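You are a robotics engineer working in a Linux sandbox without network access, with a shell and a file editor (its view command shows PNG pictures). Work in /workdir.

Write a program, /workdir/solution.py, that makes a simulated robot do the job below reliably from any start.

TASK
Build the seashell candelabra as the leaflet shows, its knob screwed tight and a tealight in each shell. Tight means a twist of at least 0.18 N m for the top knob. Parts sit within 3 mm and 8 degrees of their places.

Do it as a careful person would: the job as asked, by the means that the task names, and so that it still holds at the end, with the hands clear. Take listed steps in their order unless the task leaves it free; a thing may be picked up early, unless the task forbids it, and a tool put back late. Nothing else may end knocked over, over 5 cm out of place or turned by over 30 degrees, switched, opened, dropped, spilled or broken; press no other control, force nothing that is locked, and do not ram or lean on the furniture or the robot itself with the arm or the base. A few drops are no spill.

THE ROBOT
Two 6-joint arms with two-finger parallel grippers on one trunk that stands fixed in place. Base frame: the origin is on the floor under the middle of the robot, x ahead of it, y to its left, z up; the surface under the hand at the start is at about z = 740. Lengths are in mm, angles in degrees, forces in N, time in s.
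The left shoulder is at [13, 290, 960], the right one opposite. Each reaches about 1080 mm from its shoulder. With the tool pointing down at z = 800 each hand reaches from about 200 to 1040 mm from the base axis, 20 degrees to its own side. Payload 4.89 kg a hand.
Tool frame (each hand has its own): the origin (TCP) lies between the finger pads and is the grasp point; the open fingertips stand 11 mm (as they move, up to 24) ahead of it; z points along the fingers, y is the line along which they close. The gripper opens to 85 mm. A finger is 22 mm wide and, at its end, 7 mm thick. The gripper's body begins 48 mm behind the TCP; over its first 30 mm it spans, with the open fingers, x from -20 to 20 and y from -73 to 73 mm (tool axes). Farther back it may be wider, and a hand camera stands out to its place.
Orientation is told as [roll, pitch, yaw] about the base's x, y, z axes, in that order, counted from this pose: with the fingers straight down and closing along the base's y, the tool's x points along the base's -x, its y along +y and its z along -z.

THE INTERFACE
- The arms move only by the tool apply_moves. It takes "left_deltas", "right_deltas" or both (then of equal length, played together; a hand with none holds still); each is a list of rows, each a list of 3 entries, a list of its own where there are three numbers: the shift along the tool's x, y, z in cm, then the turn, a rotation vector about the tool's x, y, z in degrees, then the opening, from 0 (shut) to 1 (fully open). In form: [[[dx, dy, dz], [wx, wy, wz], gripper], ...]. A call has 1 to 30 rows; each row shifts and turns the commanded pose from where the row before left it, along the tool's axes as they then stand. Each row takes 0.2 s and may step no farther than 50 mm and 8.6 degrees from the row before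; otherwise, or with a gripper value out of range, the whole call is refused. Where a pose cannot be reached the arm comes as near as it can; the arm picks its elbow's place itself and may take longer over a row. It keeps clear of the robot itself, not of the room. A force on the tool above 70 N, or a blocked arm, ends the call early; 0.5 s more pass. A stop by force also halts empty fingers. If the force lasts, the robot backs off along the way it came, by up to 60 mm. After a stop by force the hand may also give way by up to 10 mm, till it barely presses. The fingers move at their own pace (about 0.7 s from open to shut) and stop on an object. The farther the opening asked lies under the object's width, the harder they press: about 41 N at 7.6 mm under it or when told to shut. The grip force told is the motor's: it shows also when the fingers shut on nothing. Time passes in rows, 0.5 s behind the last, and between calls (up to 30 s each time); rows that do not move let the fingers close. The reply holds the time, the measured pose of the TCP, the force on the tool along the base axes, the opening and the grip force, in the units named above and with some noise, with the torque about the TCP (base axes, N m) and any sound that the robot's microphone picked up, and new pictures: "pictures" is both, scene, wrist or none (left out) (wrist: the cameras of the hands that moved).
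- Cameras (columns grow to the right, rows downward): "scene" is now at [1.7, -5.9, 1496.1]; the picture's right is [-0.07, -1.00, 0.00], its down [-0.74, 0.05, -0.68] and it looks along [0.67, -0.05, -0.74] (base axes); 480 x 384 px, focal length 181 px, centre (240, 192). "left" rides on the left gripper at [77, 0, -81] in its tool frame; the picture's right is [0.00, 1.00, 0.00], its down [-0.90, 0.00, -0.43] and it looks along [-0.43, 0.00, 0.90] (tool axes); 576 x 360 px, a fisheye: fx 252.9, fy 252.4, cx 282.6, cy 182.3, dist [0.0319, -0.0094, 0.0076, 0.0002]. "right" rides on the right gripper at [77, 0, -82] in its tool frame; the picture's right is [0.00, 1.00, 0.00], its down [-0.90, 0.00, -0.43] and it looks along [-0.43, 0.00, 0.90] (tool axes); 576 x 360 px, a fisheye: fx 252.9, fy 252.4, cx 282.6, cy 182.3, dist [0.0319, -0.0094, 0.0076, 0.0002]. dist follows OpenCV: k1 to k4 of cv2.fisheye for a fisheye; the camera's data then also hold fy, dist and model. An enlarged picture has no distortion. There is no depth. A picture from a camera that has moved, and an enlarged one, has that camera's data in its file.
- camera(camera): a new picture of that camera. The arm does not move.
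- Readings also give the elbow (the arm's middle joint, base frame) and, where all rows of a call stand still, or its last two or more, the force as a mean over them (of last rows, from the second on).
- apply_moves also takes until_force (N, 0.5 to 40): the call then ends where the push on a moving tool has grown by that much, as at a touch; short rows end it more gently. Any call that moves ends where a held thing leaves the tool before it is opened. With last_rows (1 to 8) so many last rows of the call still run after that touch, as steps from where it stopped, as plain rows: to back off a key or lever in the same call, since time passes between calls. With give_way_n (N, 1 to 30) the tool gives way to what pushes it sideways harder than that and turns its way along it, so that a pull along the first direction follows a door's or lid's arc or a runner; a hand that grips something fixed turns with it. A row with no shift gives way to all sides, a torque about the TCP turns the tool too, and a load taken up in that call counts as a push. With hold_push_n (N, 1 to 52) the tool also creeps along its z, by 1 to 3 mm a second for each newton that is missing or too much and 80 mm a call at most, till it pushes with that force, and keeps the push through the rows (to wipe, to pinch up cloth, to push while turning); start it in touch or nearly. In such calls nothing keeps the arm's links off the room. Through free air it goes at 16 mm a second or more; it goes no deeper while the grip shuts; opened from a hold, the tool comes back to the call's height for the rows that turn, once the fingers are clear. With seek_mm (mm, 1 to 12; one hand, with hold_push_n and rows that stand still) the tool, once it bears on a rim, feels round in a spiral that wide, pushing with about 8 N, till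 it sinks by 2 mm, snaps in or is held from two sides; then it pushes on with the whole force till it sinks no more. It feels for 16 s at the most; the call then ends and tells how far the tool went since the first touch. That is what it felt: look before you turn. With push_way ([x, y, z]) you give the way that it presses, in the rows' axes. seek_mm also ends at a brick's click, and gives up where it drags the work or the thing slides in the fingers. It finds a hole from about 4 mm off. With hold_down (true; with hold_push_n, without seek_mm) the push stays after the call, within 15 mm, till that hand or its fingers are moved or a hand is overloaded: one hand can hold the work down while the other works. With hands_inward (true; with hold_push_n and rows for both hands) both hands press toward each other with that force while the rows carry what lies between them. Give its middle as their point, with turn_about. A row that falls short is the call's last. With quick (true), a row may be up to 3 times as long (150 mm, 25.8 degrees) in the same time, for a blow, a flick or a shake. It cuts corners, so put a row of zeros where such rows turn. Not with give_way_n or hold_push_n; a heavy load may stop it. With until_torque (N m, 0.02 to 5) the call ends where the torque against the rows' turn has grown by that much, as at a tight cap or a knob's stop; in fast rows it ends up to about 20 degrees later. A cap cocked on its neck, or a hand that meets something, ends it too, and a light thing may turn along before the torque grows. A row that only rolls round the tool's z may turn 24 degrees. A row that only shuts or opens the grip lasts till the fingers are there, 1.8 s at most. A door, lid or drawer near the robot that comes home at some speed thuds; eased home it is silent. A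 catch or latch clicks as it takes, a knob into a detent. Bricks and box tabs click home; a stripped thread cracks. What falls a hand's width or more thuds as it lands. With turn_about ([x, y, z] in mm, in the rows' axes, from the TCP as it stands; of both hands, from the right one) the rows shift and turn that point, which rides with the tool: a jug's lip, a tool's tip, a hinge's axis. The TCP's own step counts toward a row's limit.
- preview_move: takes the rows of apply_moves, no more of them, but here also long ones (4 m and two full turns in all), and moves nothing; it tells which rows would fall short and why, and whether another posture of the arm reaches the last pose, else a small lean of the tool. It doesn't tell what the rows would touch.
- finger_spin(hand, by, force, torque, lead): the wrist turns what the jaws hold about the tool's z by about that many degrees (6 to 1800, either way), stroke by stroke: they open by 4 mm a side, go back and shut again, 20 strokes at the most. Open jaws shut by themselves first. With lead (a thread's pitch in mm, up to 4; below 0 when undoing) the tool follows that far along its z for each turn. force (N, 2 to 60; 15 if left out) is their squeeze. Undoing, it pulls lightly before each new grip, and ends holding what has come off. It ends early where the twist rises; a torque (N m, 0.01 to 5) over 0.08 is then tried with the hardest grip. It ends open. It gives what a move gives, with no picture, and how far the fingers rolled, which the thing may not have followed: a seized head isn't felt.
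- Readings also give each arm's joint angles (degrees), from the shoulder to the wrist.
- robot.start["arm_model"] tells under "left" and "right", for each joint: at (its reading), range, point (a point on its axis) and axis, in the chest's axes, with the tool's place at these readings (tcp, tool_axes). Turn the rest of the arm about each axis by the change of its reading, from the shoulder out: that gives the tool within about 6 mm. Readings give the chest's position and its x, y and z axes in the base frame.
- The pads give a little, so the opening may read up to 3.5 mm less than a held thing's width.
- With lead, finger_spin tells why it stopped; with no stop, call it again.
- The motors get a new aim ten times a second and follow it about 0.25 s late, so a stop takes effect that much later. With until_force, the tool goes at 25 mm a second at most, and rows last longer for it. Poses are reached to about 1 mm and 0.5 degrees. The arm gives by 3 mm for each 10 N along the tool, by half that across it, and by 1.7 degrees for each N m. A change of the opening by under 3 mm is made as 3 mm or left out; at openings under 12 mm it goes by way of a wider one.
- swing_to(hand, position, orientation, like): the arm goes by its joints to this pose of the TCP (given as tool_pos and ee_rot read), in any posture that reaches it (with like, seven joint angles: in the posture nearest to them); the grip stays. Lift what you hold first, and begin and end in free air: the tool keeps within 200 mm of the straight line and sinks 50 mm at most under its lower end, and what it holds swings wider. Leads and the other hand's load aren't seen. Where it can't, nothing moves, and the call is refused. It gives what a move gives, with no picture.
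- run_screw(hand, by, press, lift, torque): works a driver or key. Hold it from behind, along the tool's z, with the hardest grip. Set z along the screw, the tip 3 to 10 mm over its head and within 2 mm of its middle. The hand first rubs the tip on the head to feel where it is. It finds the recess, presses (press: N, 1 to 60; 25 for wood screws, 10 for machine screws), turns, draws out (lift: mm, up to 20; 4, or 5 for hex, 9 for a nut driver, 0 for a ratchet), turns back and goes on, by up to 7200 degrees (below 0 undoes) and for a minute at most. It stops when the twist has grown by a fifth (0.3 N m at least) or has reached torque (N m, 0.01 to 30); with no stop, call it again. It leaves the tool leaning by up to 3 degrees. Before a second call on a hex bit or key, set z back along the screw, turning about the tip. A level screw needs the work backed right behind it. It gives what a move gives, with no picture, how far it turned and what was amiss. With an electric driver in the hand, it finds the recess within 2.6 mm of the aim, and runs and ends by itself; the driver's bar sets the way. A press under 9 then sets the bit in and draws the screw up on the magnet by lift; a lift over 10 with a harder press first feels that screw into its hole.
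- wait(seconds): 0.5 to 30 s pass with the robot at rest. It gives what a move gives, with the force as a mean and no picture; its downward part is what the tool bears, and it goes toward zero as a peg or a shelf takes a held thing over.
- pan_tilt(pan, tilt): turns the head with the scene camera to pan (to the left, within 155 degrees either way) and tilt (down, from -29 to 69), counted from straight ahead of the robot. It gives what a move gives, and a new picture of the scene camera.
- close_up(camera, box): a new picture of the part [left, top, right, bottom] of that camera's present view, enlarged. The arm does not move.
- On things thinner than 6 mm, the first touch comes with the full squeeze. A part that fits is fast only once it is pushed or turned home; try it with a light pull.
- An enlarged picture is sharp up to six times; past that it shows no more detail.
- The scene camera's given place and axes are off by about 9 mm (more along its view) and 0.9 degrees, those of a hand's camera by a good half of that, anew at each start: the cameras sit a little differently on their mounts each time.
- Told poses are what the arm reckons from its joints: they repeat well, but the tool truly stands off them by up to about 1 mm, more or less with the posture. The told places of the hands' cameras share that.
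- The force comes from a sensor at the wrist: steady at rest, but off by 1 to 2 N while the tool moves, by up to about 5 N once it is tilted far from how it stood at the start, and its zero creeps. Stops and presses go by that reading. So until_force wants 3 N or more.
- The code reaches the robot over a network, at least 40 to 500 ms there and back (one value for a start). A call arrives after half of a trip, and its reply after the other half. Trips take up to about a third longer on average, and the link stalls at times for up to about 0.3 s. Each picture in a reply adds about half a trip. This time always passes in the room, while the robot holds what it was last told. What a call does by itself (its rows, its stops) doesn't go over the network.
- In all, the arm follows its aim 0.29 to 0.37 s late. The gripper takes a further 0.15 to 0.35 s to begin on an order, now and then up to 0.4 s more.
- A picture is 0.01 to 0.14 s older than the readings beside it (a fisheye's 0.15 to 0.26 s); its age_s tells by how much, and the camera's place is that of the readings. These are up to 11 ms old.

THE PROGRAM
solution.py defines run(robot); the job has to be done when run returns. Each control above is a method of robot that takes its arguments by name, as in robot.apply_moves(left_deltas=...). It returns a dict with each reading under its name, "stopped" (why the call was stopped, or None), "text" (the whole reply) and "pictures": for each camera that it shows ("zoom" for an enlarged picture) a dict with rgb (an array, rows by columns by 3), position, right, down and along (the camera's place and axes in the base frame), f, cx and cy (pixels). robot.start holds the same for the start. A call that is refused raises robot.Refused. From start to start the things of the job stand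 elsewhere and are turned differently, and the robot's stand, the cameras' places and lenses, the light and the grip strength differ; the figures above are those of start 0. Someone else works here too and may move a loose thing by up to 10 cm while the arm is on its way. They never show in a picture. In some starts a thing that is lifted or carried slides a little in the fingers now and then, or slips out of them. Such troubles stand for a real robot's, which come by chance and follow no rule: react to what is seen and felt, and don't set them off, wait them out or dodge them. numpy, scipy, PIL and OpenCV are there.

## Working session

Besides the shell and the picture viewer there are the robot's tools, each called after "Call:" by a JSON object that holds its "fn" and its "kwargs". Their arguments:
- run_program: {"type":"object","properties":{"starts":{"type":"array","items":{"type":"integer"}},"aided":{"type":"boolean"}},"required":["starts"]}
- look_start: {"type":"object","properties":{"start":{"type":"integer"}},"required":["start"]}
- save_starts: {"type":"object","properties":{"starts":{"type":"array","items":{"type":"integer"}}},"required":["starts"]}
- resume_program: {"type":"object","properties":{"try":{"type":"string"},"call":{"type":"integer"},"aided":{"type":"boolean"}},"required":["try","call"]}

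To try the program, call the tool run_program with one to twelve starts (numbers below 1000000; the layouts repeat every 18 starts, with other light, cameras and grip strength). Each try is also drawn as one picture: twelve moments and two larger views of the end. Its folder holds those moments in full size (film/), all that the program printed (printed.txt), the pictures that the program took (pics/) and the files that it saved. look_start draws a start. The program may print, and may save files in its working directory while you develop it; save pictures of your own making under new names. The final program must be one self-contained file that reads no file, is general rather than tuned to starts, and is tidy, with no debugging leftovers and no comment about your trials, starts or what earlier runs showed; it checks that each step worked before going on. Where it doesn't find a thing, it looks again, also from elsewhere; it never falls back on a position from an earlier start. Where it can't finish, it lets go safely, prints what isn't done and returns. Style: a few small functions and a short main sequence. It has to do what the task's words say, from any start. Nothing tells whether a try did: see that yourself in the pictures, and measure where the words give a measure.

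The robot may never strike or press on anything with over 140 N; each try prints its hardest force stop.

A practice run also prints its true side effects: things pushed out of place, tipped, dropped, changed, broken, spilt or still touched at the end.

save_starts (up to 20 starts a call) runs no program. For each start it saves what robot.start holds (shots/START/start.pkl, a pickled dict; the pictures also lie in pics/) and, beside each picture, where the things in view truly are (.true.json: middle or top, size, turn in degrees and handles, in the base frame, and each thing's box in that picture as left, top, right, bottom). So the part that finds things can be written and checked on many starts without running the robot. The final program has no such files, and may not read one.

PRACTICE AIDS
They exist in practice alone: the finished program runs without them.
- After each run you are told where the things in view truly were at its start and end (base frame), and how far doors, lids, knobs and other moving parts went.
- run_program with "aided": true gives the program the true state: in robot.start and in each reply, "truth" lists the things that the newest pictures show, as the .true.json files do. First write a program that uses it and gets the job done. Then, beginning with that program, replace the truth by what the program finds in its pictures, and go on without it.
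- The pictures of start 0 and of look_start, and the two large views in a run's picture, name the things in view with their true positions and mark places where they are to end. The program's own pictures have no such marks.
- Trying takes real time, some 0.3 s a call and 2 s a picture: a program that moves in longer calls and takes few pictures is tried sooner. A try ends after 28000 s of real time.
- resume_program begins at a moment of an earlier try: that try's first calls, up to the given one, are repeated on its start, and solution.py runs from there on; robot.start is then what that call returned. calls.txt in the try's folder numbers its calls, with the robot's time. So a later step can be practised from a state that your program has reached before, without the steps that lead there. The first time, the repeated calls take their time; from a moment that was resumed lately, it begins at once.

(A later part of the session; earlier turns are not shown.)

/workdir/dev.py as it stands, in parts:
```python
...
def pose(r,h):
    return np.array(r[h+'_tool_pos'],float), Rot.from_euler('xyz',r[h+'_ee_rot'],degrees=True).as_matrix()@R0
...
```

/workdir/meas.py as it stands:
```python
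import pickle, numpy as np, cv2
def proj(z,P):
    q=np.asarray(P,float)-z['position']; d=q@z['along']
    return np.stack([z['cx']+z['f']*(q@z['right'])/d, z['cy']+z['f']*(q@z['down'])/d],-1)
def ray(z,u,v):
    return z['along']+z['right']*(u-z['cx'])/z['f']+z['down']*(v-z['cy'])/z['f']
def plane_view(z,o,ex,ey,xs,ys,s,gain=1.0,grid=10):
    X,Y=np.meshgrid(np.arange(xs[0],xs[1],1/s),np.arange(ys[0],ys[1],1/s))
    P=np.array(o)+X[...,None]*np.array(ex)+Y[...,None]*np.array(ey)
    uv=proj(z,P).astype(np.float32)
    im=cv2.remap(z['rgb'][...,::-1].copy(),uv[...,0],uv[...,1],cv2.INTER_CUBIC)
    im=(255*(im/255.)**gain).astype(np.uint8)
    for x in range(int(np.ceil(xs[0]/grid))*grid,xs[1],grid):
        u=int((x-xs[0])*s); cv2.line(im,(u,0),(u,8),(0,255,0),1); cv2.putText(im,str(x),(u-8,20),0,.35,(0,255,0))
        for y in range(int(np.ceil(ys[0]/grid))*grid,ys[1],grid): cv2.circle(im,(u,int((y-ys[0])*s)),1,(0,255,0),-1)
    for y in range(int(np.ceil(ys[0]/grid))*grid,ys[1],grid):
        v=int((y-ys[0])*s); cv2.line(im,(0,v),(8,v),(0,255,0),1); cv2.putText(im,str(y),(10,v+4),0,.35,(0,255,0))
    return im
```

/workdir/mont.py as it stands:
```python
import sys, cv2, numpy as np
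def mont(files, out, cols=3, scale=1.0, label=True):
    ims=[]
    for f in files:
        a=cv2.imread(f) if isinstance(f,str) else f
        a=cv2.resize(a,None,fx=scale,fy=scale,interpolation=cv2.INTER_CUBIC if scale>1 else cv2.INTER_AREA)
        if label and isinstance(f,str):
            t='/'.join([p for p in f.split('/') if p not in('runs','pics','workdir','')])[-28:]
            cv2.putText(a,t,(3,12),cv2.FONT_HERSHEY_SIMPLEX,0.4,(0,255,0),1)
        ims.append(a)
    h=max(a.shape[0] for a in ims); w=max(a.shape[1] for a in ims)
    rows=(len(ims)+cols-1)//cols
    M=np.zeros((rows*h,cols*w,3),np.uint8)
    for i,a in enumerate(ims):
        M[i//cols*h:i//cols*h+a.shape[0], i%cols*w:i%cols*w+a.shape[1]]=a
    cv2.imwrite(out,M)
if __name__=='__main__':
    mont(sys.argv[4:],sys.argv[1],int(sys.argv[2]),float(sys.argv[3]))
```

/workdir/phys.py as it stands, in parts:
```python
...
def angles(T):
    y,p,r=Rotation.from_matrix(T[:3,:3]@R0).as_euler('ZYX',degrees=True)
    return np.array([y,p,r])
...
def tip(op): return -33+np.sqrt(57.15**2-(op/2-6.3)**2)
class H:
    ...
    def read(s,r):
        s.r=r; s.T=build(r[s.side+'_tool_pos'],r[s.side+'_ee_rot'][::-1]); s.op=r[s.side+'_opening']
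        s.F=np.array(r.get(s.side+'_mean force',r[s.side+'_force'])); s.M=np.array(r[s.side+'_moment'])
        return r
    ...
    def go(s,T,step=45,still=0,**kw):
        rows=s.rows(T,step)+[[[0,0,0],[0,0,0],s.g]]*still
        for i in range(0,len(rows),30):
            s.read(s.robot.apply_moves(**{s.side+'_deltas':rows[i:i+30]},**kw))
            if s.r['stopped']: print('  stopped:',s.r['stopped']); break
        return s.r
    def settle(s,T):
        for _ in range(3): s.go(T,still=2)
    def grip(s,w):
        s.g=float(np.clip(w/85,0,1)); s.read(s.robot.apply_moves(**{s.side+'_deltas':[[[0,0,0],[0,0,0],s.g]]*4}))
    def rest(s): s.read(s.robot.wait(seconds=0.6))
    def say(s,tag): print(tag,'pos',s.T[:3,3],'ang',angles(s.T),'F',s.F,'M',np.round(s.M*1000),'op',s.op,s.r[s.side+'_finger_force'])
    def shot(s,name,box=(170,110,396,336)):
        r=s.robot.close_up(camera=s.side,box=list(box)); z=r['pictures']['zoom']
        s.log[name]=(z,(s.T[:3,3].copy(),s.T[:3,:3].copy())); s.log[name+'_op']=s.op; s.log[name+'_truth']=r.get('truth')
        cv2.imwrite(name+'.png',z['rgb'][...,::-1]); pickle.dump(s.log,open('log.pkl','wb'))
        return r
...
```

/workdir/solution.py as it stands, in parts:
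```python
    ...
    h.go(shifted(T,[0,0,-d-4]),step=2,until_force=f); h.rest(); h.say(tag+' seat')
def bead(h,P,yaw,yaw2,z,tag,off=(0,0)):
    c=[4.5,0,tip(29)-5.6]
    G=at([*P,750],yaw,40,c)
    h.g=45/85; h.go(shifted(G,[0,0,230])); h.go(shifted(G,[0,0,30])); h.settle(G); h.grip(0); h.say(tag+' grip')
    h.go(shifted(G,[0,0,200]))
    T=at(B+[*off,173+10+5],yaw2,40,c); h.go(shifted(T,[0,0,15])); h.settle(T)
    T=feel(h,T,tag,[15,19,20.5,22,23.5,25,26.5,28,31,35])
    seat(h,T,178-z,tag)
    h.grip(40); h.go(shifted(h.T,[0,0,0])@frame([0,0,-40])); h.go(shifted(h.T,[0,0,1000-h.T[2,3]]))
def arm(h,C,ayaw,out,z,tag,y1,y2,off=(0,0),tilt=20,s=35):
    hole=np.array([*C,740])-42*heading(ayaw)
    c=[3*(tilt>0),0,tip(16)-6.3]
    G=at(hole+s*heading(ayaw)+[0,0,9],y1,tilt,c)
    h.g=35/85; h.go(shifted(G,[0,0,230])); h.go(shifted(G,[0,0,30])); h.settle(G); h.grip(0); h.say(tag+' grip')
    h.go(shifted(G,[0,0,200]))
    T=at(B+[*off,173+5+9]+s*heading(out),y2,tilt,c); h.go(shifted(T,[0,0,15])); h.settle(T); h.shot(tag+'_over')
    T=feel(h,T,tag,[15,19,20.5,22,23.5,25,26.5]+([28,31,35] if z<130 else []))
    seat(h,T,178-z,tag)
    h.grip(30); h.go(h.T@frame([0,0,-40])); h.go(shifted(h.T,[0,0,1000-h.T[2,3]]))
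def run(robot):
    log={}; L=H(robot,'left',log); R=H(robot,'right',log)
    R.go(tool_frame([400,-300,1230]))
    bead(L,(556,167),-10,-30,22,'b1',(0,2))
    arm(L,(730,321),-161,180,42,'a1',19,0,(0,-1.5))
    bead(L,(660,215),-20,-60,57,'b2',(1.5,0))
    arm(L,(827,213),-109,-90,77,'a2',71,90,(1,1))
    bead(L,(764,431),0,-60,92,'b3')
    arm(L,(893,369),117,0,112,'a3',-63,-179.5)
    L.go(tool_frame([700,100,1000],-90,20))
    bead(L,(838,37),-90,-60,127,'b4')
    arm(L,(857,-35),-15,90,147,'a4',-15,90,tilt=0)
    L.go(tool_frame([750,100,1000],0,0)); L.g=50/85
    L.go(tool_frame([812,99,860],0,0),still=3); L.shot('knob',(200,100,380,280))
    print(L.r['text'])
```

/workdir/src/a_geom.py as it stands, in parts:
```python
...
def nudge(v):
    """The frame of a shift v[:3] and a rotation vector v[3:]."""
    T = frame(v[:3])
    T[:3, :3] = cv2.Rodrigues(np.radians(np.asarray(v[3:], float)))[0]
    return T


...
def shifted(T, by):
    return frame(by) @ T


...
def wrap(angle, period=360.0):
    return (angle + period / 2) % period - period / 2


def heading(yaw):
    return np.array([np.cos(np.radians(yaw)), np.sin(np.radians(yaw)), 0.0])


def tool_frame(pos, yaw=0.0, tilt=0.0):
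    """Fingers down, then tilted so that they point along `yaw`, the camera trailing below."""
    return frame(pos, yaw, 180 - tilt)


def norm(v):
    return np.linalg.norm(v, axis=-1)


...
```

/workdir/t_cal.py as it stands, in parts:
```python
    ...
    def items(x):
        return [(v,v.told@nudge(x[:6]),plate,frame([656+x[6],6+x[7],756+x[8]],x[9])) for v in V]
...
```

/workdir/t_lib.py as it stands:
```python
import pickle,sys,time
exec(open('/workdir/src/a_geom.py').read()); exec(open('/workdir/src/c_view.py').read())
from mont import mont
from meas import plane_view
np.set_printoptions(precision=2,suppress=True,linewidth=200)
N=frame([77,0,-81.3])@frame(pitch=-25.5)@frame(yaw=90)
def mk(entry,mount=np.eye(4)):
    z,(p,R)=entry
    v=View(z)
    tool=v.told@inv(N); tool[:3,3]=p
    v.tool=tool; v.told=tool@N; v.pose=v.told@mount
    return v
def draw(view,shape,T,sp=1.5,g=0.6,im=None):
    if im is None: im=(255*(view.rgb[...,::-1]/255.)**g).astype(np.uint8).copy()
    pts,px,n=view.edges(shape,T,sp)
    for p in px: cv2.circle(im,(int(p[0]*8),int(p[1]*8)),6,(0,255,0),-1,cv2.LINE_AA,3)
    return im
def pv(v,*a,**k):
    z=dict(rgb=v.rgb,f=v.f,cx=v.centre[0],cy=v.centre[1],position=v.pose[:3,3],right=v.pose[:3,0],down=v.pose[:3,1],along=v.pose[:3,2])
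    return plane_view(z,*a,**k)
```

View /workdir/tmp/a.png

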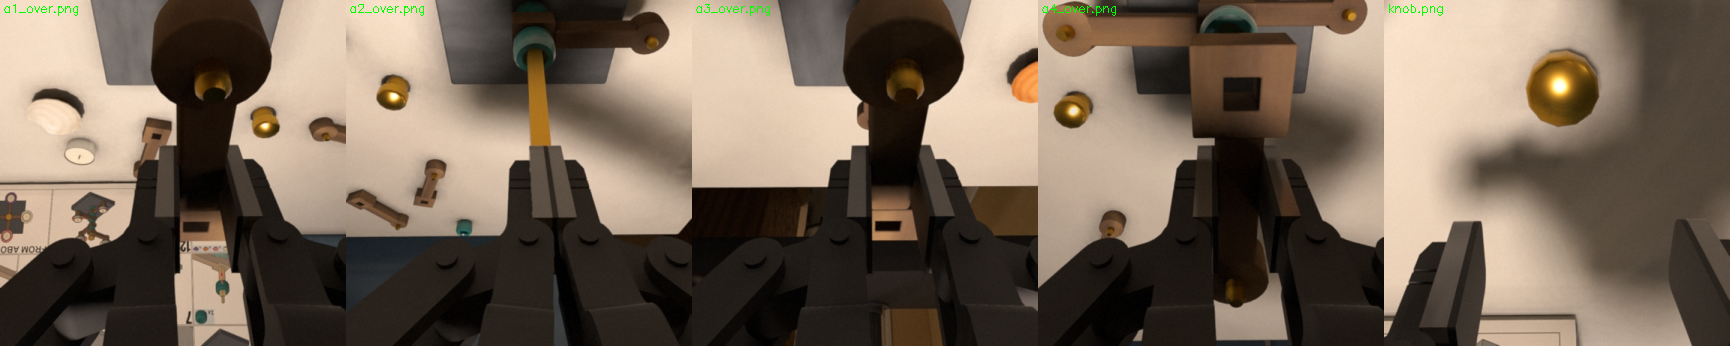

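```bash
cd /workdir; cat > tmp/v3.py <<'E'
import sys; sys.path.insert(0,'/workdir')
from t_lib import *
L=pickle.load(open('runs/011_start0/log.pkl','rb'))
print(L['knob_truth'])
c=pickle.load(open('tmp/cal0.pkl','rb')); print(c)
v=mk(L['knob'],nudge([-8.7,1.0,7.5,0,-0.36,0.48]))
u=np.array([(1562-1384)/.6,88/.6])
d=v.pose[:3,:3]@np.r_[(u-v.centre)/v.f,1]; print(v.pose[:3,3]+d*(761-v.pose[2,3])/d[2])
E
python3 tmp/v3.py; grep -n "" runs/011_start0/calls.txt | sed -n '85,100p'
```

```text
[{'name': 'candelabra base', 'centre': [656.0, 6.0, 826.0], 'size': [150.0, 150.0, 173.0], 'yaw': 0.0, 'tilt': 0, 'foot_top_z': [740.0, 913.0]}, {'name': 'spacer bead', 'centre': [655.0, 7.0, 772.0], 'size': [29.0, 29.0, 20.0], 'yaw': -73.0, 'tilt': 0, 'foot_top_z': [762.0, 782.0]}, {'name': 'driftwood arm', 'centre': [656.0, 49.0, 882.0], 'size': [114.0, 30.0, 23.0], 'yaw': 90.0, 'tilt': 4, 'foot_top_z': [867.0, 897.0]}, {'name': 'shell dish', 'centre': [1047.0, -491.0, 750.0], 'size': [54.0, 56.0, 20.0], 'yaw': -57.0, 'tilt': 0, 'foot_top_z': [740.0, 760.0]}, {'name': 'tealight', 'centre': [706.0, -254.0, 748.0], 'size': [38.0, 38.0, 16.0], 'yaw': 144.0, 'tilt': 0, 'foot_top_z': [740.0, 756.0]}, {'name': 'spacer bead', 'centre': [656.0, 7.0, 827.0], 'size': [29.0, 29.0, 20.0], 'yaw': 73.0, 'tilt': 0, 'foot_top_z': [817.0, 837.0]}, {'name': 'driftwood arm', 'centre': [796.0, 289.0, 751.0], 'size': [114.0, 30.0, 23.0], 'yaw': -111.0, 'tilt': 0, 'foot_top_z': [740.0, 763.0]}, {'name': 'shell dish', 'centre': [586.0, -157.0, 750.0], 'size': [54.0, 56.0, 20.0], 'yaw': 52.0, 'tilt': 0, 'foot_top_z': [740.0, 760.0]}, {'name': 'tealight', 'centre': [770.0, -474.0, 748.0], 'size': [38.0, 38.0, 16.0], 'yaw': -143.0, 'tilt': 0, 'foot_top_z': [740.0, 756.0]}, {'name': 'spacer bead', 'centre': [656.0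, 7.0, 807.0], 'size': [29.0, 29.0, 20.0], 'yaw': -107.0, 'tilt': 0, 'foot_top_z': [797.0, 817.0]}, {'name': 'driftwood arm', 'centre': [614.0, 7.0, 793.0], 'size': [114.0, 30.0, 23.0], 'yaw': 180.0, 'tilt': 0, 'foot_top_z': [782.0, 805.0]}, {'name': 'shell dish', 'centre': [887.0, -446.0, 750.0], 'size': [54.0, 56.0, 20.0], 'yaw': 94.0, 'tilt': 0, 'foot_top_z': [740.0, 760.0]}, {'name': 'spacer bead', 'centre': [656.0, 6.0, 862.0], 'size': [29.0, 29.0, 20.0], 'yaw': 105.0, 'tilt': 2, 'foot_top_z': [852.0, 873.0]}, {'name': 'driftwood arm', 'centre': [698.0, 6.0, 847.0], 'size': [114.0, 30.0, 23.0], 'yaw': 0.0, 'tilt': 2, 'foot_top_z': [834.0, 861.0]}, {'name': 'shell dish', 'centre': [777.0, -132.0, 750.0], 'size': [54.0, 56.0, 20.0], 'yaw': 124.0, 'tilt': 0, 'foot_top_z': [740.0, 760.0]}, {'name': 'tealight', 'centre': [772.0, -345.0, 748.0], 'size': [38.0, 38.0, 16.0], 'yaw': 12.0, 'tilt': 0, 'foot_top_z': [740.0, 756.0]}]
[-8.71  1.03  7.54  0.02 -0.36  0.48  0.04  0.45  1.38 -0.34 -1.09]
[792.28  97.58 761.  ]
85:85 147.1 s apply_moves
86:86 148.4 s wait
87:87 150.4 s apply_moves
88:88 151.4 s apply_moves
89:89 153.1 s apply_moves
90:90 157.3 s apply_moves
91:91 159.1 s apply_moves
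92:92 160.5 s apply_moves
93:93 162.1 s apply_moves
94:94 163.5 s apply_moves
95:95 165.7 s apply_moves
96:96 167.6 s apply_moves
97:97 169.8 s apply_moves
98:98 171.2 s apply_moves
99:99 172.6 s apply_moves
100:100 174.0 s apply_moves
```

```bash
cd /workdir
python3 - <<'E'
s=open('/workdir/solution.py').read()
s=s.replace("def bead(h,P,yaw,yaw2,z,tag,off=(0,0)):\n    c=[4.5,0,tip(29)-5.6]\n","""def now(h,name,P):
    h.go(tool_frame([P[0],P[1],970],angles(h.T)[0],0)); h.go(tool_frame([P[0],P[1],930],angles(h.T)[0],0))
    ts=[t for t in h.shot('t')['truth'] if t['name']==name and t['centre'][2]<760]
    t=min(ts,key=lambda t:norm(np.array(t['centre'][:2])-P)); print('now',t['centre'],P); return t['centre'][:2],t['yaw']
def bead(h,P,yaw,yaw2,z,tag,off=(0,0)):
    c=[4.5,0,tip(29)-5.6]; P,_=now(h,'spacer bead',P)
""").replace("    hole=np.array([*C,740])","    C,a2=now(h,'driftwood arm',C); y1+=wrap(a2-ayaw); ayaw=a2\n    hole=np.array([*C,740])")
s=s.replace(",(0,2))",")").replace(",(0,-1.5))",")").replace(",(1.5,0))",")").replace(",(1,1))",")")
s=s.replace("""L.shot('knob',(200,100,380,280))
    print(L.r['text'])""","""L.shot('knob',(200,100,380,280))
    L.go(tool_frame([730,40,1000],-90,0)); L.go(tool_frame([656,-70,990],-90,35),still=3);  L.shot('stack',(150,20,410,280)); L.go(tool_frame([730,40,1000],-90,0));L.go(tool_frame([750,100,1000],0,0))""")
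open('/workdir/solution.py','w').write(s)
E
```

```text
(no output)
```

Call:
{"fn": "run_program", "kwargs": {"starts": [0], "aided": true}}

```text
start 0: the program ran to its end; ended at 444 s after 267 calls; force stops 0; side effects: none; picture: runs/012_start0/film.png
truly, at the start (base frame, mm): candelabra base middle [656.0, 6.0, 826.0], turned 0.0 degrees; spacer bead middle [556.0, 167.0, 750.0], turned -53.0 degrees; driftwood arm middle [857.0, -35.0, 751.0], turned -15.0 degrees; shell dish middle [1047.0, -491.0, 750.0], turned -57.0 degrees; tealight middle [706.0, -254.0, 748.0], turned 144.0 degrees; spacer bead middle [764.0, 431.0, 750.0], turned 131.0 degrees; driftwood arm middle [827.0, 213.0, 751.0], turned -109.0 degrees; shell dish middle [586.0, -157.0, 750.0], turned 52.0 degrees; tealight middle [770.0, -474.0, 748.0], turned -143.0 degrees; spacer bead middle [660.0, 215.0, 750.0], turned -68.0 degrees; driftwood arm middle [730.0, 321.0, 751.0], turned -161.0 degrees; shell dish middle [887.0, -446.0, 750.0], turned 94.0 degrees; spacer bead middle [838.0, 37.0, 750.0], turned 72.0 degrees; driftwood arm middle [893.0, 369.0, 751.0], turned 117.0 degrees; shell dish middle [777.0, -132.0, 750.0], turned 124.0 degrees; tealight middle [772.0, -345.0, 748.0], turned 12.0 degrees
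truly, at the end (base frame, mm): candelabra base middle [656.0, 6.0, 826.0], turned 0.0 degrees; spacer bead middle [656.0, 6.0, 772.0], turned -73.0 degrees; driftwood arm middle [656.0, 49.0, 894.0], turned 90.0 degrees; shell dish middle [1047.0, -491.0, 750.0], turned -57.0 degrees; tealight middle [706.0, -254.0, 748.0], turned 144.0 degrees; spacer bead middle [656.0, 7.0, 842.0], turned 73.0 degrees; driftwood arm middle [656.0, -35.0, 828.0], turned -90.0 degrees; shell dish middle [586.0, -157.0, 750.0], turned 52.0 degrees; tealight middle [770.0, -474.0, 748.0], turned -143.0 degrees; spacer bead middle [656.0, 6.0, 807.0], turned -107.0 degrees; driftwood arm middle [614.0, 7.0, 793.0], turned 180.0 degrees; shell dish middle [887.0, -446.0, 750.0], turned 94.0 degrees; tealight middle [854.0, -123.0, 748.0], turned -102.0 degrees; spacer bead middle [655.0, 7.0, 877.0], turned 101.0 degrees; driftwood arm middle [698.0, 6.0, 863.0], turned 0.0 degrees; shell dish middle [777.0, -132.0, 750.0], turned 124.0 degrees
0.4]
a3 22 [694.1   6.3 922.6] [-0.6 -0.8  0.6]
a3 23.5 [694.2   6.4 921.8] [-0.7 -0.3 -0. ]
a3 25 [694.3   6.4 919.5] [-0.7 -0.2  0.1]
a3 26.5 [694.2   6.2 918.8] [-0.3  2.2  1.6]
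a3 28 [694.2   6.4 916.6] [0.1 0.7 0.4]
a3 31 [694.1   6.5 913.7] [-0.3 -0.2  0.3]
a3 35 [694.1   6.6 909.4] [-0.  -0.7  0.4]
a3 near pos [693.8   6.3 884.9] ang [-179.7  -20.2    0. ] F [-1.   0.5  0.2] M [ -80. -150.  -10.] op 15.8 41.4
  stopped: stopped in row 6 (left hand): the force on the tool changed by as much as was asked; the commanded pose now lies on the row's line, as far along as the tool got
a3 seat pos [694.4   6.9 878.7] ang [-179.3  -19.8    0. ] F [-1.2  1.3  1.6] M [-150. -130.   10.] op 15.8 41.2
now [838.0, 37.0, 750.0] (838, 37)
b4 grip pos [837.8  44.9 766.4] ang [-90.2 -40.1   0.4] F [-0.8 -0.3 -1.6] M [-140. -140.   10.] op 28.4 40.5
b4 15 [651.6  12.9 930.2] [-0.2  0.4  0.2]
b4 19 [651.9  13.2 925.1] [0.  0.2 0.2]
b4 20.5 [651.7  13.3 923.9] [-0.3  0.1  0.6]
b4 22 [653.   13.3 922.9] [0.2 0.1 0.3]
b4 23.5 [651.1  12.6 921.2] [-0.2  0.3 -0.1]
b4 25 [651.8  12.4 920.5] [-0.4  0.5  0.7]
b4 26.5 [651.8  13.7 917.3] [-0.2  0.3 -0. ]
b4 28 [652.   13.6 917.1] [-1.1  1.2  0.1]
b4 31 [651.6  12.5 913.3] [-1.   1.1  0.6]
b4 35 [651.8  13.6 909.9] [-0.4  0.3  0.4]
b4 near pos [651.   14.1 899. ] ang [-60.3 -40.3  -0.2] F [-0.5 -1.6 -0.7] M [ 150. -140.  120.] op 28.4 41.4
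  stopped: stopped in row 5 (left hand): the force on the tool changed by as much as was asked; the commanded pose now lies on the row's line, as far along as the tool got
b4 seat pos [651.   13.8 893.5] ang [-59.8 -39.7  -0.3] F [ 0.2 -1.2  0.3] M [ 40. -70.  30.] op 28.4 40.9
now [857.0, -35.0, 751.0] (857, -35)
a4 grip pos [850.8 -33.9 766.6] ang [-15.    0.2  -0.2] F [-0.5 -0.7  0.6] M [ 80. -60.   0.] op 15.8 41.0
a4 15 [656.1  41.2 929.5] [-0.5 -0.4  0.2]
a4 19 [656.4  41.2 925.4] [-0.5 -0.   0.6]
a4 20.5 [656.2  41.2 924.3] [-0.6  0.2  0.3]
a4 22 [656.1  40.6 923.8] [-0.5  2.   1.5]
a4 23.5 [654.9  41.8 920.4] [ 0.2  0.8 -0.2]
a4 25 [655.7  42.  919.7] [-0.6  1.1  0.1]
a4 26.5 [656.   41.7 918.8] [-0.3  0.5  0.1]
a4 near pos [655.7  41.9 919.7] ang [90.   0.2  0. ] F [-0.1  0.1  0.4] M [-50.   0. -20.] op 15.8 40.4
  stopped: stopped in row 5 (left hand): the force on the tool changed by as much as was asked; the commanded pose now lies on the row's line, as far along as the tool got
a4 seat pos [655.4  41.8 913.5] ang [90.  -0.2  0. ] F [-0.1 -0.1  1.4] M [-50.   0. -10.] op 15.8 40.8
```

```bash
cd /workdir; cp solution.py tmp/stack_test.py; tail -3 runs/012_start0/calls.txt; cat > solution.py <<'E'
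import sys; sys.path.insert(0,'/workdir')
from phys import *
B=np.array([656.,6.3,740])
def run(robot):
    log={}; L=H(robot,'left',log); R=H(robot,'right',log)
    h=L; h.g=45/85
    G=tool_frame([792.3,97.6,740+8+tip(30)],0,0)
    h.go(shifted(G,[0,0,40])); h.settle(G); h.grip(0); h.say('grip')
    h.go(shifted(G,[0,0,200]))
    T=tool_frame(B+[0,0,173+8+tip(30)],0,0); h.go(shifted(T,[0,0,20])); h.settle(shifted(T,[0,0,4])); h.shot('over'); h.say('over')
    h.go(shifted(T,[0,0,-12]),step=2,until_force=4); h.rest(); h.say('touch'); h.shot('touch')
    for i in range(4):
        r=h.read(robot.finger_spin(hand='left',by=1800,force=15,torque=0.3,lead=1)); print(r['text'].split('left_tool_pos')[0], r['stopped']); h.say('spin'); h.shot(f'spin{i}')
        print({k:v for k,v in r.items() if k not in robot.start})
    print(r['text'])
    h.g=0.6; h.go(shifted(h.T,[0,0,40]))
    L.go(tool_frame([656,-70,1000],-90,35),still=3);  L.shot('stack',(150,20,410,280))
E
```

```text
265 438.7 s close_up
266 440.6 s apply_moves
267 443.9 s apply_moves
```

Call:
{"fn": "resume_program", "kwargs": {"try": "012_start0", "call": 267, "aided": true}}

```text
start 0: the program ran to its end; ended at 661 s after 25 calls; force stops 0; side effects: none; picture: runs/013_start0/film.png
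truly, at the start (base frame, mm): candelabra base middle [656.0, 6.0, 826.0], turned 0.0 degrees; spacer bead middle [556.0, 167.0, 750.0], turned -53.0 degrees; driftwood arm middle [857.0, -35.0, 751.0], turned -15.0 degrees; shell dish middle [1047.0, -491.0, 750.0], turned -57.0 degrees; tealight middle [706.0, -254.0, 748.0], turned 144.0 degrees; spacer bead middle [764.0, 431.0, 750.0], turned 131.0 degrees; driftwood arm middle [827.0, 213.0, 751.0], turned -109.0 degrees; shell dish middle [586.0, -157.0, 750.0], turned 52.0 degrees; tealight middle [770.0, -474.0, 748.0], turned -143.0 degrees; spacer bead middle [660.0, 215.0, 750.0], turned -68.0 degrees; driftwood arm middle [730.0, 321.0, 751.0], turned -161.0 degrees; shell dish middle [887.0, -446.0, 750.0], turned 94.0 degrees; spacer bead middle [838.0, 37.0, 750.0], turned 72.0 degrees; driftwood arm middle [893.0, 369.0, 751.0], turned 117.0 degrees; shell dish middle [777.0, -132.0, 750.0], turned 124.0 degrees; tealight middle [772.0, -345.0, 748.0], turned 12.0 degrees
truly, at the end (base frame, mm): candelabra base middle [656.0, 6.0, 826.0], turned 0.0 degrees; spacer bead middle [656.0, 6.0, 772.0], turned -73.0 degrees; driftwood arm middle [656.0, 48.0, 898.0], turned 89.0 degrees; shell dish middle [1047.0, -491.0, 750.0], turned -57.0 degrees; tealight middle [706.0, -254.0, 748.0], turned 144.0 degrees; spacer bead middle [656.0, 7.0, 842.0], turned 72.0 degrees; driftwood arm middle [656.0, -35.0, 828.0], turned -90.0 degrees; shell dish middle [586.0, -157.0, 750.0], turned 52.0 degrees; tealight middle [770.0, -474.0, 748.0], turned -143.0 degrees; spacer bead middle [656.0, 6.0, 807.0], turned -107.0 degrees; driftwood arm middle [614.0, 7.0, 793.0], turned 180.0 degrees; shell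 dish middle [887.0, -446.0, 750.0], turned 94.0 degrees; tealight middle [854.0, -123.0, 748.0], turned -102.0 degrees; spacer bead middle [655.0, 6.0, 877.0], turned 101.0 degrees; driftwood arm middle [698.0, 6.0, 863.0], turned -1.0 degrees; shell dish middle [777.0, -132.0, 750.0], turned 124.0 degrees
grip pos [792.9  98.2 771.7] ang [0.  0.  0.1] F [-0.2 -0.2  0.7] M [ 60. -30. -20.] op 29.5 41.0
over pos [655.8   6.  948.7] ang [ 0.2 -0.1  0.1] F [-0.2  0.3 -0.5] M [-60. -50. -10.] op 29.5 41.3
  stopped: stopped in row 6 (left hand): the force on the tool changed by as much as was asked; the commanded pose now lies on the row's line, as far along as the tool got
touch pos [656.3   6.4 942.8] ang [ 0.2 -0.1  0.1] F [-0.2  0.4 -0.4] M [-60. -20. -20.] op 29.5 40.9
time_s: 529.2
 None
spin pos [655.3   6.3 940.2] ang [-179.9    0.6    0. ] F [ 0.5 -0.3  0.3] M [ 30.  30. -10.] op 44.3 0.0
{'left_mean force': [0.48, -0.27, 0.31], 'right_mean force': [-0.5, -0.23, 0.45], 'fingers rolled': 1080.0, 'strokes': 7}
time_s: 593.0
 None
spin pos [654.9   6.6 938.7] ang [-179.8    0.     0.8] F [-0.3  0.4  0.1] M [-50. -30. -40.] op 44.3 0.0
{'left_mean force': [-0.27, 0.39, 0.15], 'right_mean force': [-0.52, -0.21, 0.46], 'fingers rolled': 900.0, 'strokes': 6}
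time_s: 642.3
 the twist at the wrist rose to the torque asked for
spin pos [655.9   6.6 937.3] ang [ 5.1 -0.2 -0.6] F [-0.4  0.   0.4] M [-40. -30. -10.] op 44.3 0.2
{'left_mean force': [-0.4, 0.04, 0.41], 'right_mean force': [-0.23, 0.1, 0.06], 'fingers rolled': 408.0, 'strokes': 5}
time_s: 655.1
 the twist at the wrist rose to the torque asked for
spin pos [655.5   6.6 937.1] ang [ 4.  -0.2 -0.8] F [ 0.  -0.3  0.5] M [ 50.  30. -20.] op 44.3 0.2
{'left_mean force': [0.03, -0.27, 0.46], 'right_mean force': [-0.15, 0.07, 0.06], 'fingers rolled': 0.0, 'strokes': 2}
time_s: 655.1
left_tool_pos: [655.5, 6.6, 937.1]
left_ee_rot: [-0.8, -0.2, 4.0]
left_force: [0.1, -0.4, 0.4]
left_mean force: [0.03, -0.27, 0.46]
left_moment: [0.05, 0.03, -0.02]
left_opening: 44.3
left_finger_force: 0.2
left_joint angles: [23.9, 34.5, 0.0, 75.2, 110.2, 89.4, 27.9]
left_elbow: [276.8, 316.2, 1310.0]
right_tool_pos: [399.7, -300.4, 1229.9]
right_ee_rot: [0.0, 0.0, 0.0]
right_force: [0.0, 0.1, -0.1]
right_mean force: [-0.15, 0.07, 0.06]
right_moment: [-0.01, -0.03, -0.02]
right_opening: 85.3
right_finger_force: 0.1
right_joint angles: [-2.5, -19.4, 0.0, 93.0, 73.5, 90.0, -2.4]
right_elbow: [-81.1, -407.0, 1361.0]
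chest position: [-0.1, -0.1, 960.1]
chest axes: [[1.0, 0.0, 0.0], [0.0, 1.0, 0.0], [0.0, 0.0, 1.0]]
head pan, tilt: [-3.9, 47.5]
fingers rolled: 0.0
strokes: 2
stopped: the twist at the wrist rose to the torque asked for
```

```bash
cd /workdir
cd runs/013_start0; python3 ../../mont.py ../../tmp/a.png 4 0.7 over.png touch.png spin0.png spin1.png spin2.png spin3.png stack.png ../012_start0/stack.png
```

```text
(no output)
```

View /workdir/tmp/a.png

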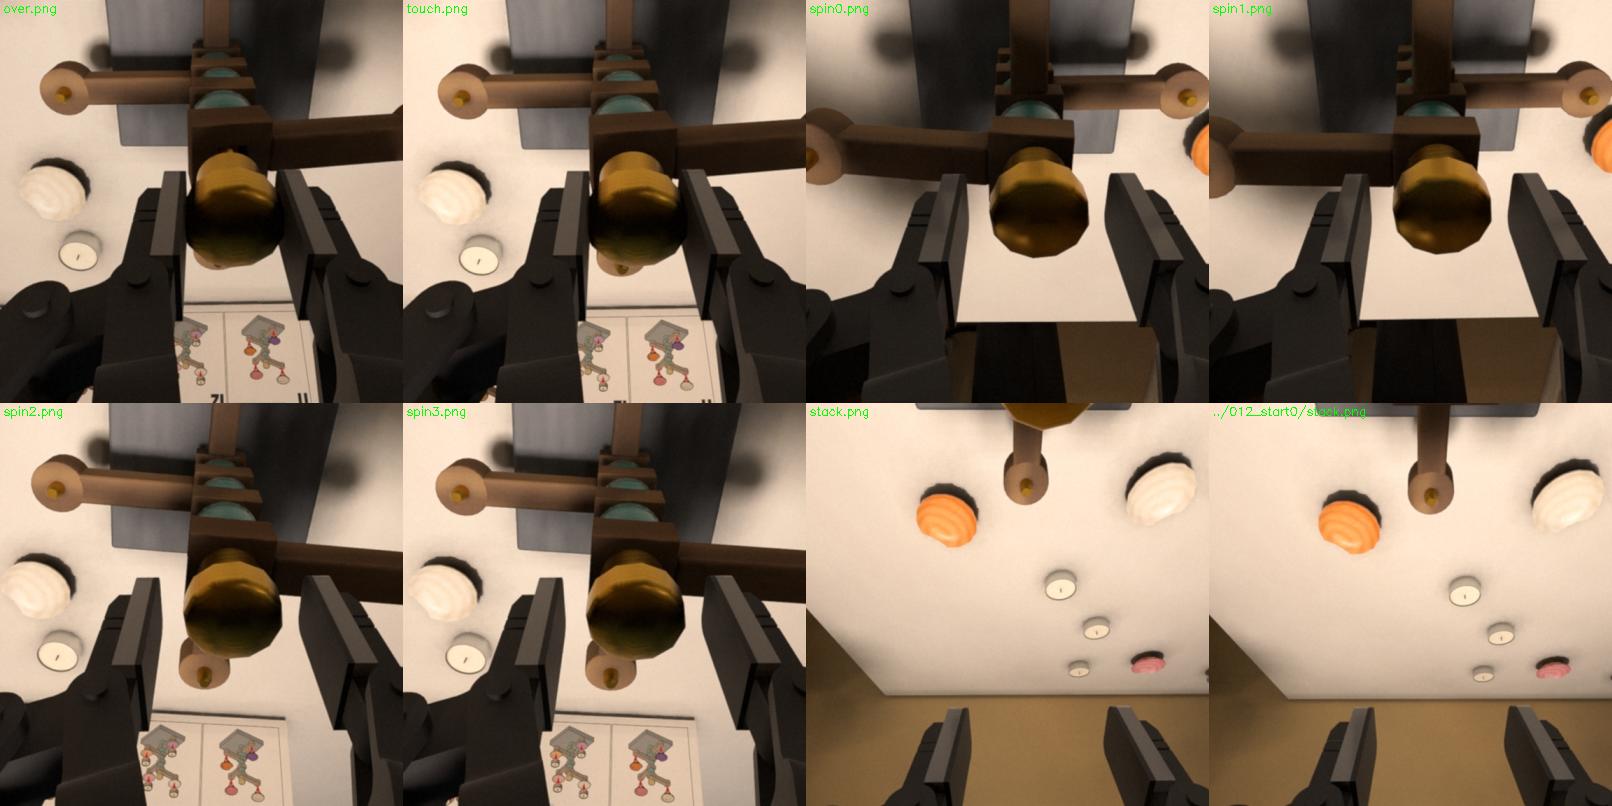

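```bash
cd /workdir; tail -2 runs/013_start0/calls.txt; cat > solution.py <<'E'
import sys; sys.path.insert(0,'/workdir')
from phys import *
B=np.array([656.,6.3,740])
def shell(h,P,syaw,out,z,tag,y1,y2,off=(0,0),w=50):
    h.g=72/85
    G=tool_frame([*P,740+10+tip(56)],y1,0)
    h.go(shifted(G,[0,0,220])); h.go(shifted(G,[0,0,60]),still=3); h.shot(tag+'_look',(200,130,366,296)); h.settle(G); h.shot(tag+'_pre'); h.grip(w); h.say(tag+' grip'); h.shot(tag+'_grip')
    h.go(shifted(G,[0,0,220]),still=3); h.say(tag+' up')
    T=tool_frame(B+85*heading(out)+[*off,z+10+tip(56)],y2,0)
    h.go(shifted(T,[0,0,1000-T[2,3]])); h.go(shifted(T,[0,0,30]));h.settle(shifted(T,[0,0,14])); h.shot(tag+'_over')
    F0=h.F
    for d in (10,8,6.5,5,3.5,2,1,0,-1,-2):
        h.go(shifted(T,[0,0,d]),still=3); print(tag,d,h.T[:3,3],h.F-F0)
        if h.F[2]-F0[2]>9: break
    h.shot(tag+'_down'); h.go(shifted(h.T,[0,0,1])); h.grip(68); h.go(shifted(h.T,[0,0,40]),still=3); h.shot(tag+'_after'); h.go(shifted(h.T,[0,0,1000-h.T[2,3]]))
def light(h,P,out,z,tag,y1,y2,w=35,off=(0,0)):
    h.g=52/85
    G=tool_frame([*P,740+9+tip(38)],y1,0)
    h.go(shifted(G,[0,0,220])); h.go(shifted(G,[0,0,30])); h.settle(G); h.grip(w); h.say(tag+' grip'); h.shot(tag+'_grip')
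    h.go(shifted(G,[0,0,220]),still=3); h.say(tag+' up')
    T=tool_frame(B+85*heading(out)+[*off,z+9+tip(38)],y2,0)
    h.go(shifted(T,[0,0,1000-T[2,3]])); h.go(shifted(T,[0,0,40]));h.settle(shifted(T,[0,0,25])); h.shot(tag+'_over')
    F0=h.F
    for d in (20,17,15,14,13,12,11,10,9,8):
        h.go(shifted(T,[0,0,d]),still=3); print(tag,d,h.T[:3,3],h.F-F0)
        if h.F[2]-F0[2]>4: break
    h.shot(tag+'_down'); h.go(shifted(h.T,[0,0,1])); h.grip(44); h.go(shifted(h.T,[0,0,40]),still=3); h.shot(tag+'_after'); h.go(shifted(h.T,[0,0,1000-h.T[2,3]]))
def run(robot):
    log={}; L=H(robot,'left',log); R=H(robot,'right',log)
    L.go(tool_frame([656,100,1100],0,0)); L.go(tool_frame([400,300,1230],0,0))
    h=R
    shell(h,(586,-157),52,-90,92,'s1',-128,90)
    shell(h,(777,-132),124,90,162,'s2',-56,-90,w=0)
    light(h,(706,-254),-90,92,'t1',30,90)
    light(h,(772,-345),90,162,'t2',0,-90,w=0)
    print(h.shot('x')['truth'])
E
```

```text
291 661.1 s apply_moves
292 661.3 s close_up
```

Call:
{"fn": "resume_program", "kwargs": {"try": "013_start0", "call": 292, "aided": true}}

```text
start 0: the program ran to its end; ended at 837 s after 113 calls; force stops 0; side effects: none; picture: runs/014_start0/film.png
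truly, at the start (base frame, mm): candelabra base middle [656.0, 6.0, 826.0], turned 0.0 degrees; spacer bead middle [556.0, 167.0, 750.0], turned -53.0 degrees; driftwood arm middle [857.0, -35.0, 751.0], turned -15.0 degrees; shell dish middle [1047.0, -491.0, 750.0], turned -57.0 degrees; tealight middle [706.0, -254.0, 748.0], turned 144.0 degrees; spacer bead middle [764.0, 431.0, 750.0], turned 131.0 degrees; driftwood arm middle [827.0, 213.0, 751.0], turned -109.0 degrees; shell dish middle [586.0, -157.0, 750.0], turned 52.0 degrees; tealight middle [770.0, -474.0, 748.0], turned -143.0 degrees; spacer bead middle [660.0, 215.0, 750.0], turned -68.0 degrees; driftwood arm middle [730.0, 321.0, 751.0], turned -161.0 degrees; shell dish middle [887.0, -446.0, 750.0], turned 94.0 degrees; spacer bead middle [838.0, 37.0, 750.0], turned 72.0 degrees; driftwood arm middle [893.0, 369.0, 751.0], turned 117.0 degrees; shell dish middle [777.0, -132.0, 750.0], turned 124.0 degrees; tealight middle [772.0, -345.0, 748.0], turned 12.0 degrees
truly, at the end (base frame, mm): candelabra base middle [656.0, 6.0, 826.0], turned 0.0 degrees; spacer bead middle [656.0, 6.0, 772.0], turned -73.0 degrees; driftwood arm middle [656.0, 48.0, 898.0], turned 90.0 degrees; shell dish middle [1047.0, -491.0, 750.0], turned -57.0 degrees; tealight middle [656.0, -78.0, 853.0], turned -156.0 degrees; spacer bead middle [656.0, 7.0, 842.0], turned 72.0 degrees; driftwood arm middle [656.0, -35.0, 828.0], turned -90.0 degrees; shell dish middle [656.0, -81.0, 842.0], turned -90.0 degrees; tealight middle [770.0, -474.0, 748.0], turned -143.0 degrees; spacer bead middle [656.0, 6.0, 807.0], turned -107.0 degrees; driftwood arm middle [614.0, 7.0, 793.0], turned 180.0 degrees; shell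 dish middle [887.0, -446.0, 750.0], turned 94.0 degrees; tealight middle [854.0, -123.0, 748.0], turned -102.0 degrees; spacer bead middle [655.0, 6.0, 877.0], turned 101.0 degrees; driftwood arm middle [698.0, 6.0, 863.0], turned -1.0 degrees; shell dish middle [656.0, 93.0, 912.0], turned 90.0 degrees
2 20 [656.   91.6 954. ] [-0.3  0.3 -0.2]
t2 17 [656.1  91.8 949.9] [-0.3  0.6  0.2]
t2 15 [656.   90.5 949.1] [-0.1  0.7  0.2]
t2 14 [656.2  91.7 948.2] [0.1 0.1 0.2]
t2 13 [655.6  91.5 947.4] [-0.3  0.2  2.8]
t2 12 [655.5  91.6 947.3] [0.  0.1 4.4]
[{'name': 'candelabra base', 'centre': [656.0, 6.0, 826.0], 'size': [150.0, 150.0, 173.0], 'yaw': 0.0, 'tilt': 0, 'foot_top_z': [740.0, 913.0]}, {'name': 'spacer bead', 'centre': [656.0, 6.0, 772.0], 'size': [29.0, 29.0, 20.0], 'yaw': -73.0, 'tilt': 0, 'foot_top_z': [762.0, 782.0]}, {'name': 'driftwood arm', 'centre': [656.0, 48.0, 898.0], 'size': [114.0, 30.0, 23.0], 'yaw': 90.0, 'tilt': 0, 'foot_top_z': [887.0, 910.0]}, {'name': 'shell dish', 'centre': [1047.0, -491.0, 750.0], 'size': [54.0, 56.0, 20.0], 'yaw': -57.0, 'tilt': 0, 'foot_top_z': [740.0, 760.0]}, {'name': 'tealight', 'centre': [656.0, -78.0, 853.0], 'size': [38.0, 38.0, 16.0], 'yaw': -156.0, 'tilt': 0, 'foot_top_z': [845.0, 861.0]}, {'name': 'spacer bead', 'centre': [656.0, 7.0, 842.0], 'size': [29.0, 29.0, 20.0], 'yaw': 72.0, 'tilt': 0, 'foot_top_z': [832.0, 852.0]}, {'name': 'driftwood arm', 'centre': [656.0, -35.0, 828.0], 'size': [114.0, 30.0, 23.0], 'yaw': -90.0, 'tilt': 0, 'foot_top_z': [817.0, 840.0]}, {'name': 'shell dish', 'centre': [656.0, -81.0, 842.0], 'size': [54.0, 56.0, 20.0], 'yaw': -90.0, 'tilt': 0, 'foot_top_z': [832.0, 852.0]}, {'name': 'tealight', 'centre': [770.0, -474.0, 748.0], 'size': [38.0, 38.0, 16.0], 'yaw': -143.0, 'tilt': 0, 'foot_top_z':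 [740.0, 756.0]}, {'name': 'spacer bead', 'centre': [656.0, 6.0, 807.0], 'size': [29.0, 29.0, 20.0], 'yaw': -107.0, 'tilt': 0, 'foot_top_z': [797.0, 817.0]}, {'name': 'driftwood arm', 'centre': [614.0, 7.0, 793.0], 'size': [114.0, 30.0, 23.0], 'yaw': 180.0, 'tilt': 0, 'foot_top_z': [782.0, 805.0]}, {'name': 'shell dish', 'centre': [887.0, -446.0, 750.0], 'size': [54.0, 56.0, 20.0], 'yaw': 94.0, 'tilt': 0, 'foot_top_z': [740.0, 760.0]}, {'name': 'tealight', 'centre': [854.0, -123.0, 748.0], 'size': [38.0, 38.0, 16.0], 'yaw': -102.0, 'tilt': 0, 'foot_top_z': [740.0, 756.0]}, {'name': 'spacer bead', 'centre': [655.0, 6.0, 877.0], 'size': [29.0, 29.0, 20.0], 'yaw': 101.0, 'tilt': 0, 'foot_top_z': [867.0, 887.0]}, {'name': 'driftwood arm', 'centre': [698.0, 6.0, 863.0], 'size': [114.0, 30.0, 23.0], 'yaw': -1.0, 'tilt': 0, 'foot_top_z': [852.0, 875.0]}, {'name': 'shell dish', 'centre': [656.0, 93.0, 912.0], 'size': [54.0, 56.0, 20.0], 'yaw': 90.0, 'tilt': 0, 'foot_top_z': [902.0, 922.0]}]
```

```bash
cd /workdir; cut -c1-120 runs/014_start0/printed.txt | head -48; cd runs/014_start0; python3 ../../mont.py ../../tmp/a.png 5 0.6 s1_look.png s1_grip.png s1_over.png s1_down.png s1_after.png s2_look.png s2_grip.png s2_over.png s2_down.png s2_after.png t1_grip.png t1_over.png t1_down.png t2_over.png t2_after.png
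```

```text
s1 grip pos [ 586.1 -156.   770.8] ang [-128.     0.    -0.1] F [-0.7 -0.   0.5] M [ -10. -120.   10.] op 56.5 24.4
s1 up pos [ 585.8 -156.8  989.2] ang [-128.    -0.2    0.4] F [-0.9  0.3  0.2] M [-110. -140.  -30.] op 56.5 24.6
s1 10 [656.4 -78.6 872. ] [0.1 0.3 0. ]
s1 8 [656.5 -78.4 870.2] [-0.1  0.   0.7]
s1 6.5 [656.2 -78.5 870.2] [ 1.5 -1.   4.1]
s1 5 [656.  -78.2 870. ] [ 0.6  1.4 10.1]
s2 grip pos [ 777.2 -132.3  770.3] ang [-56.    0.3  -0.2] F [-0.1  0.1  0.6] M [-50. -30.  10.] op 56.2 40.4
s2 up pos [ 776.5 -132.2  989.4] ang [-56.    0.2   0.1] F [-0.7  0.5  0.3] M [-50. -60. -20.] op 56.2 40.6
s2 10 [656.3  91.5 942.6] [-0.1  0.2  0. ]
s2 8 [656.2  91.6 939.1] [-0.1 -0.1  0.3]
s2 6.5 [656.2  90.7 938.9] [-0.2  0.1 -0.1]
s2 5 [656.1  91.6 938.1] [0.7 1.9 3.1]
s2 3.5 [656.   92.3 934.5] [0.9 3.3 3.9]
s2 2 [656.   92.1 934.2] [1.5 5.  2.6]
s2 1 [655.9  90.8 933.1] [1.7 5.  2.7]
s2 0 [656.1  91.1 932.9] [0.1 3.4 4.2]
s2 -1 [655.7  91.1 932.9] [1.4 3.  8.4]
s2 -2 [655.8  91.7 932.4] [-0.   4.2 12.6]
t1 grip pos [ 705.6 -254.4  772. ] ang [29.8  0.3 -0.2] F [-0.4  0.4  0.4] M [  0. -80. -20.] op 37.4 7.7
t1 up pos [ 705.2 -254.4  991.9] ang [30.3 -0.4  0. ] F [-0.3 -0.2  0.5] M [ 40. -50. -20.] op 37.4 8.2
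t1 20 [655.5 -78.6 884. ] [-0.5  0.8  0.3]
t1 17 [655.7 -78.8 880.1] [-0.5  0.2  0.2]
t1 15 [656.7 -78.5 879. ] [-0.8  0.5  0. ]
t1 14 [655.9 -78.5 878.3] [-0.4  0.6 -0.3]
t1 13 [655.7 -78.6 877.5] [-1.2  0.9  2.8]
t1 12 [655.7 -78.9 877.4] [-1.6  2.   6. ]
t2 grip pos [ 771.7 -345.   772. ] ang [ 0.   0.  -0.3] F [-0.4  0.3  1.2] M [-60. -50. -10.] op 35.6 35.8
t2 up pos [ 772.1 -345.6  990.9] ang [0.  0.  0.2] F [-0.3  0.   0.5] M [  0.  10. -20.] op 35.6 35.5
t2 20 [656.   91.6 954. ] [-0.3  0.3 -0.2]
t2 17 [656.1  91.8 949.9] [-0.3  0.6  0.2]
t2 15 [656.   90.5 949.1] [-0.1  0.7  0.2]
t2 14 [656.2  91.7 948.2] [0.1 0.1 0.2]
t2 13 [655.6  91.5 947.4] [-0.3  0.2  2.8]
t2 12 [655.5  91.6 947.3] [0.  0.1 4.4]
[{'name': 'candelabra base', 'centre': [656.0, 6.0, 826.0], 'size': [150.0, 150.0, 173.0], 'yaw': 0.0, 'tilt': 0, 'foot_
```

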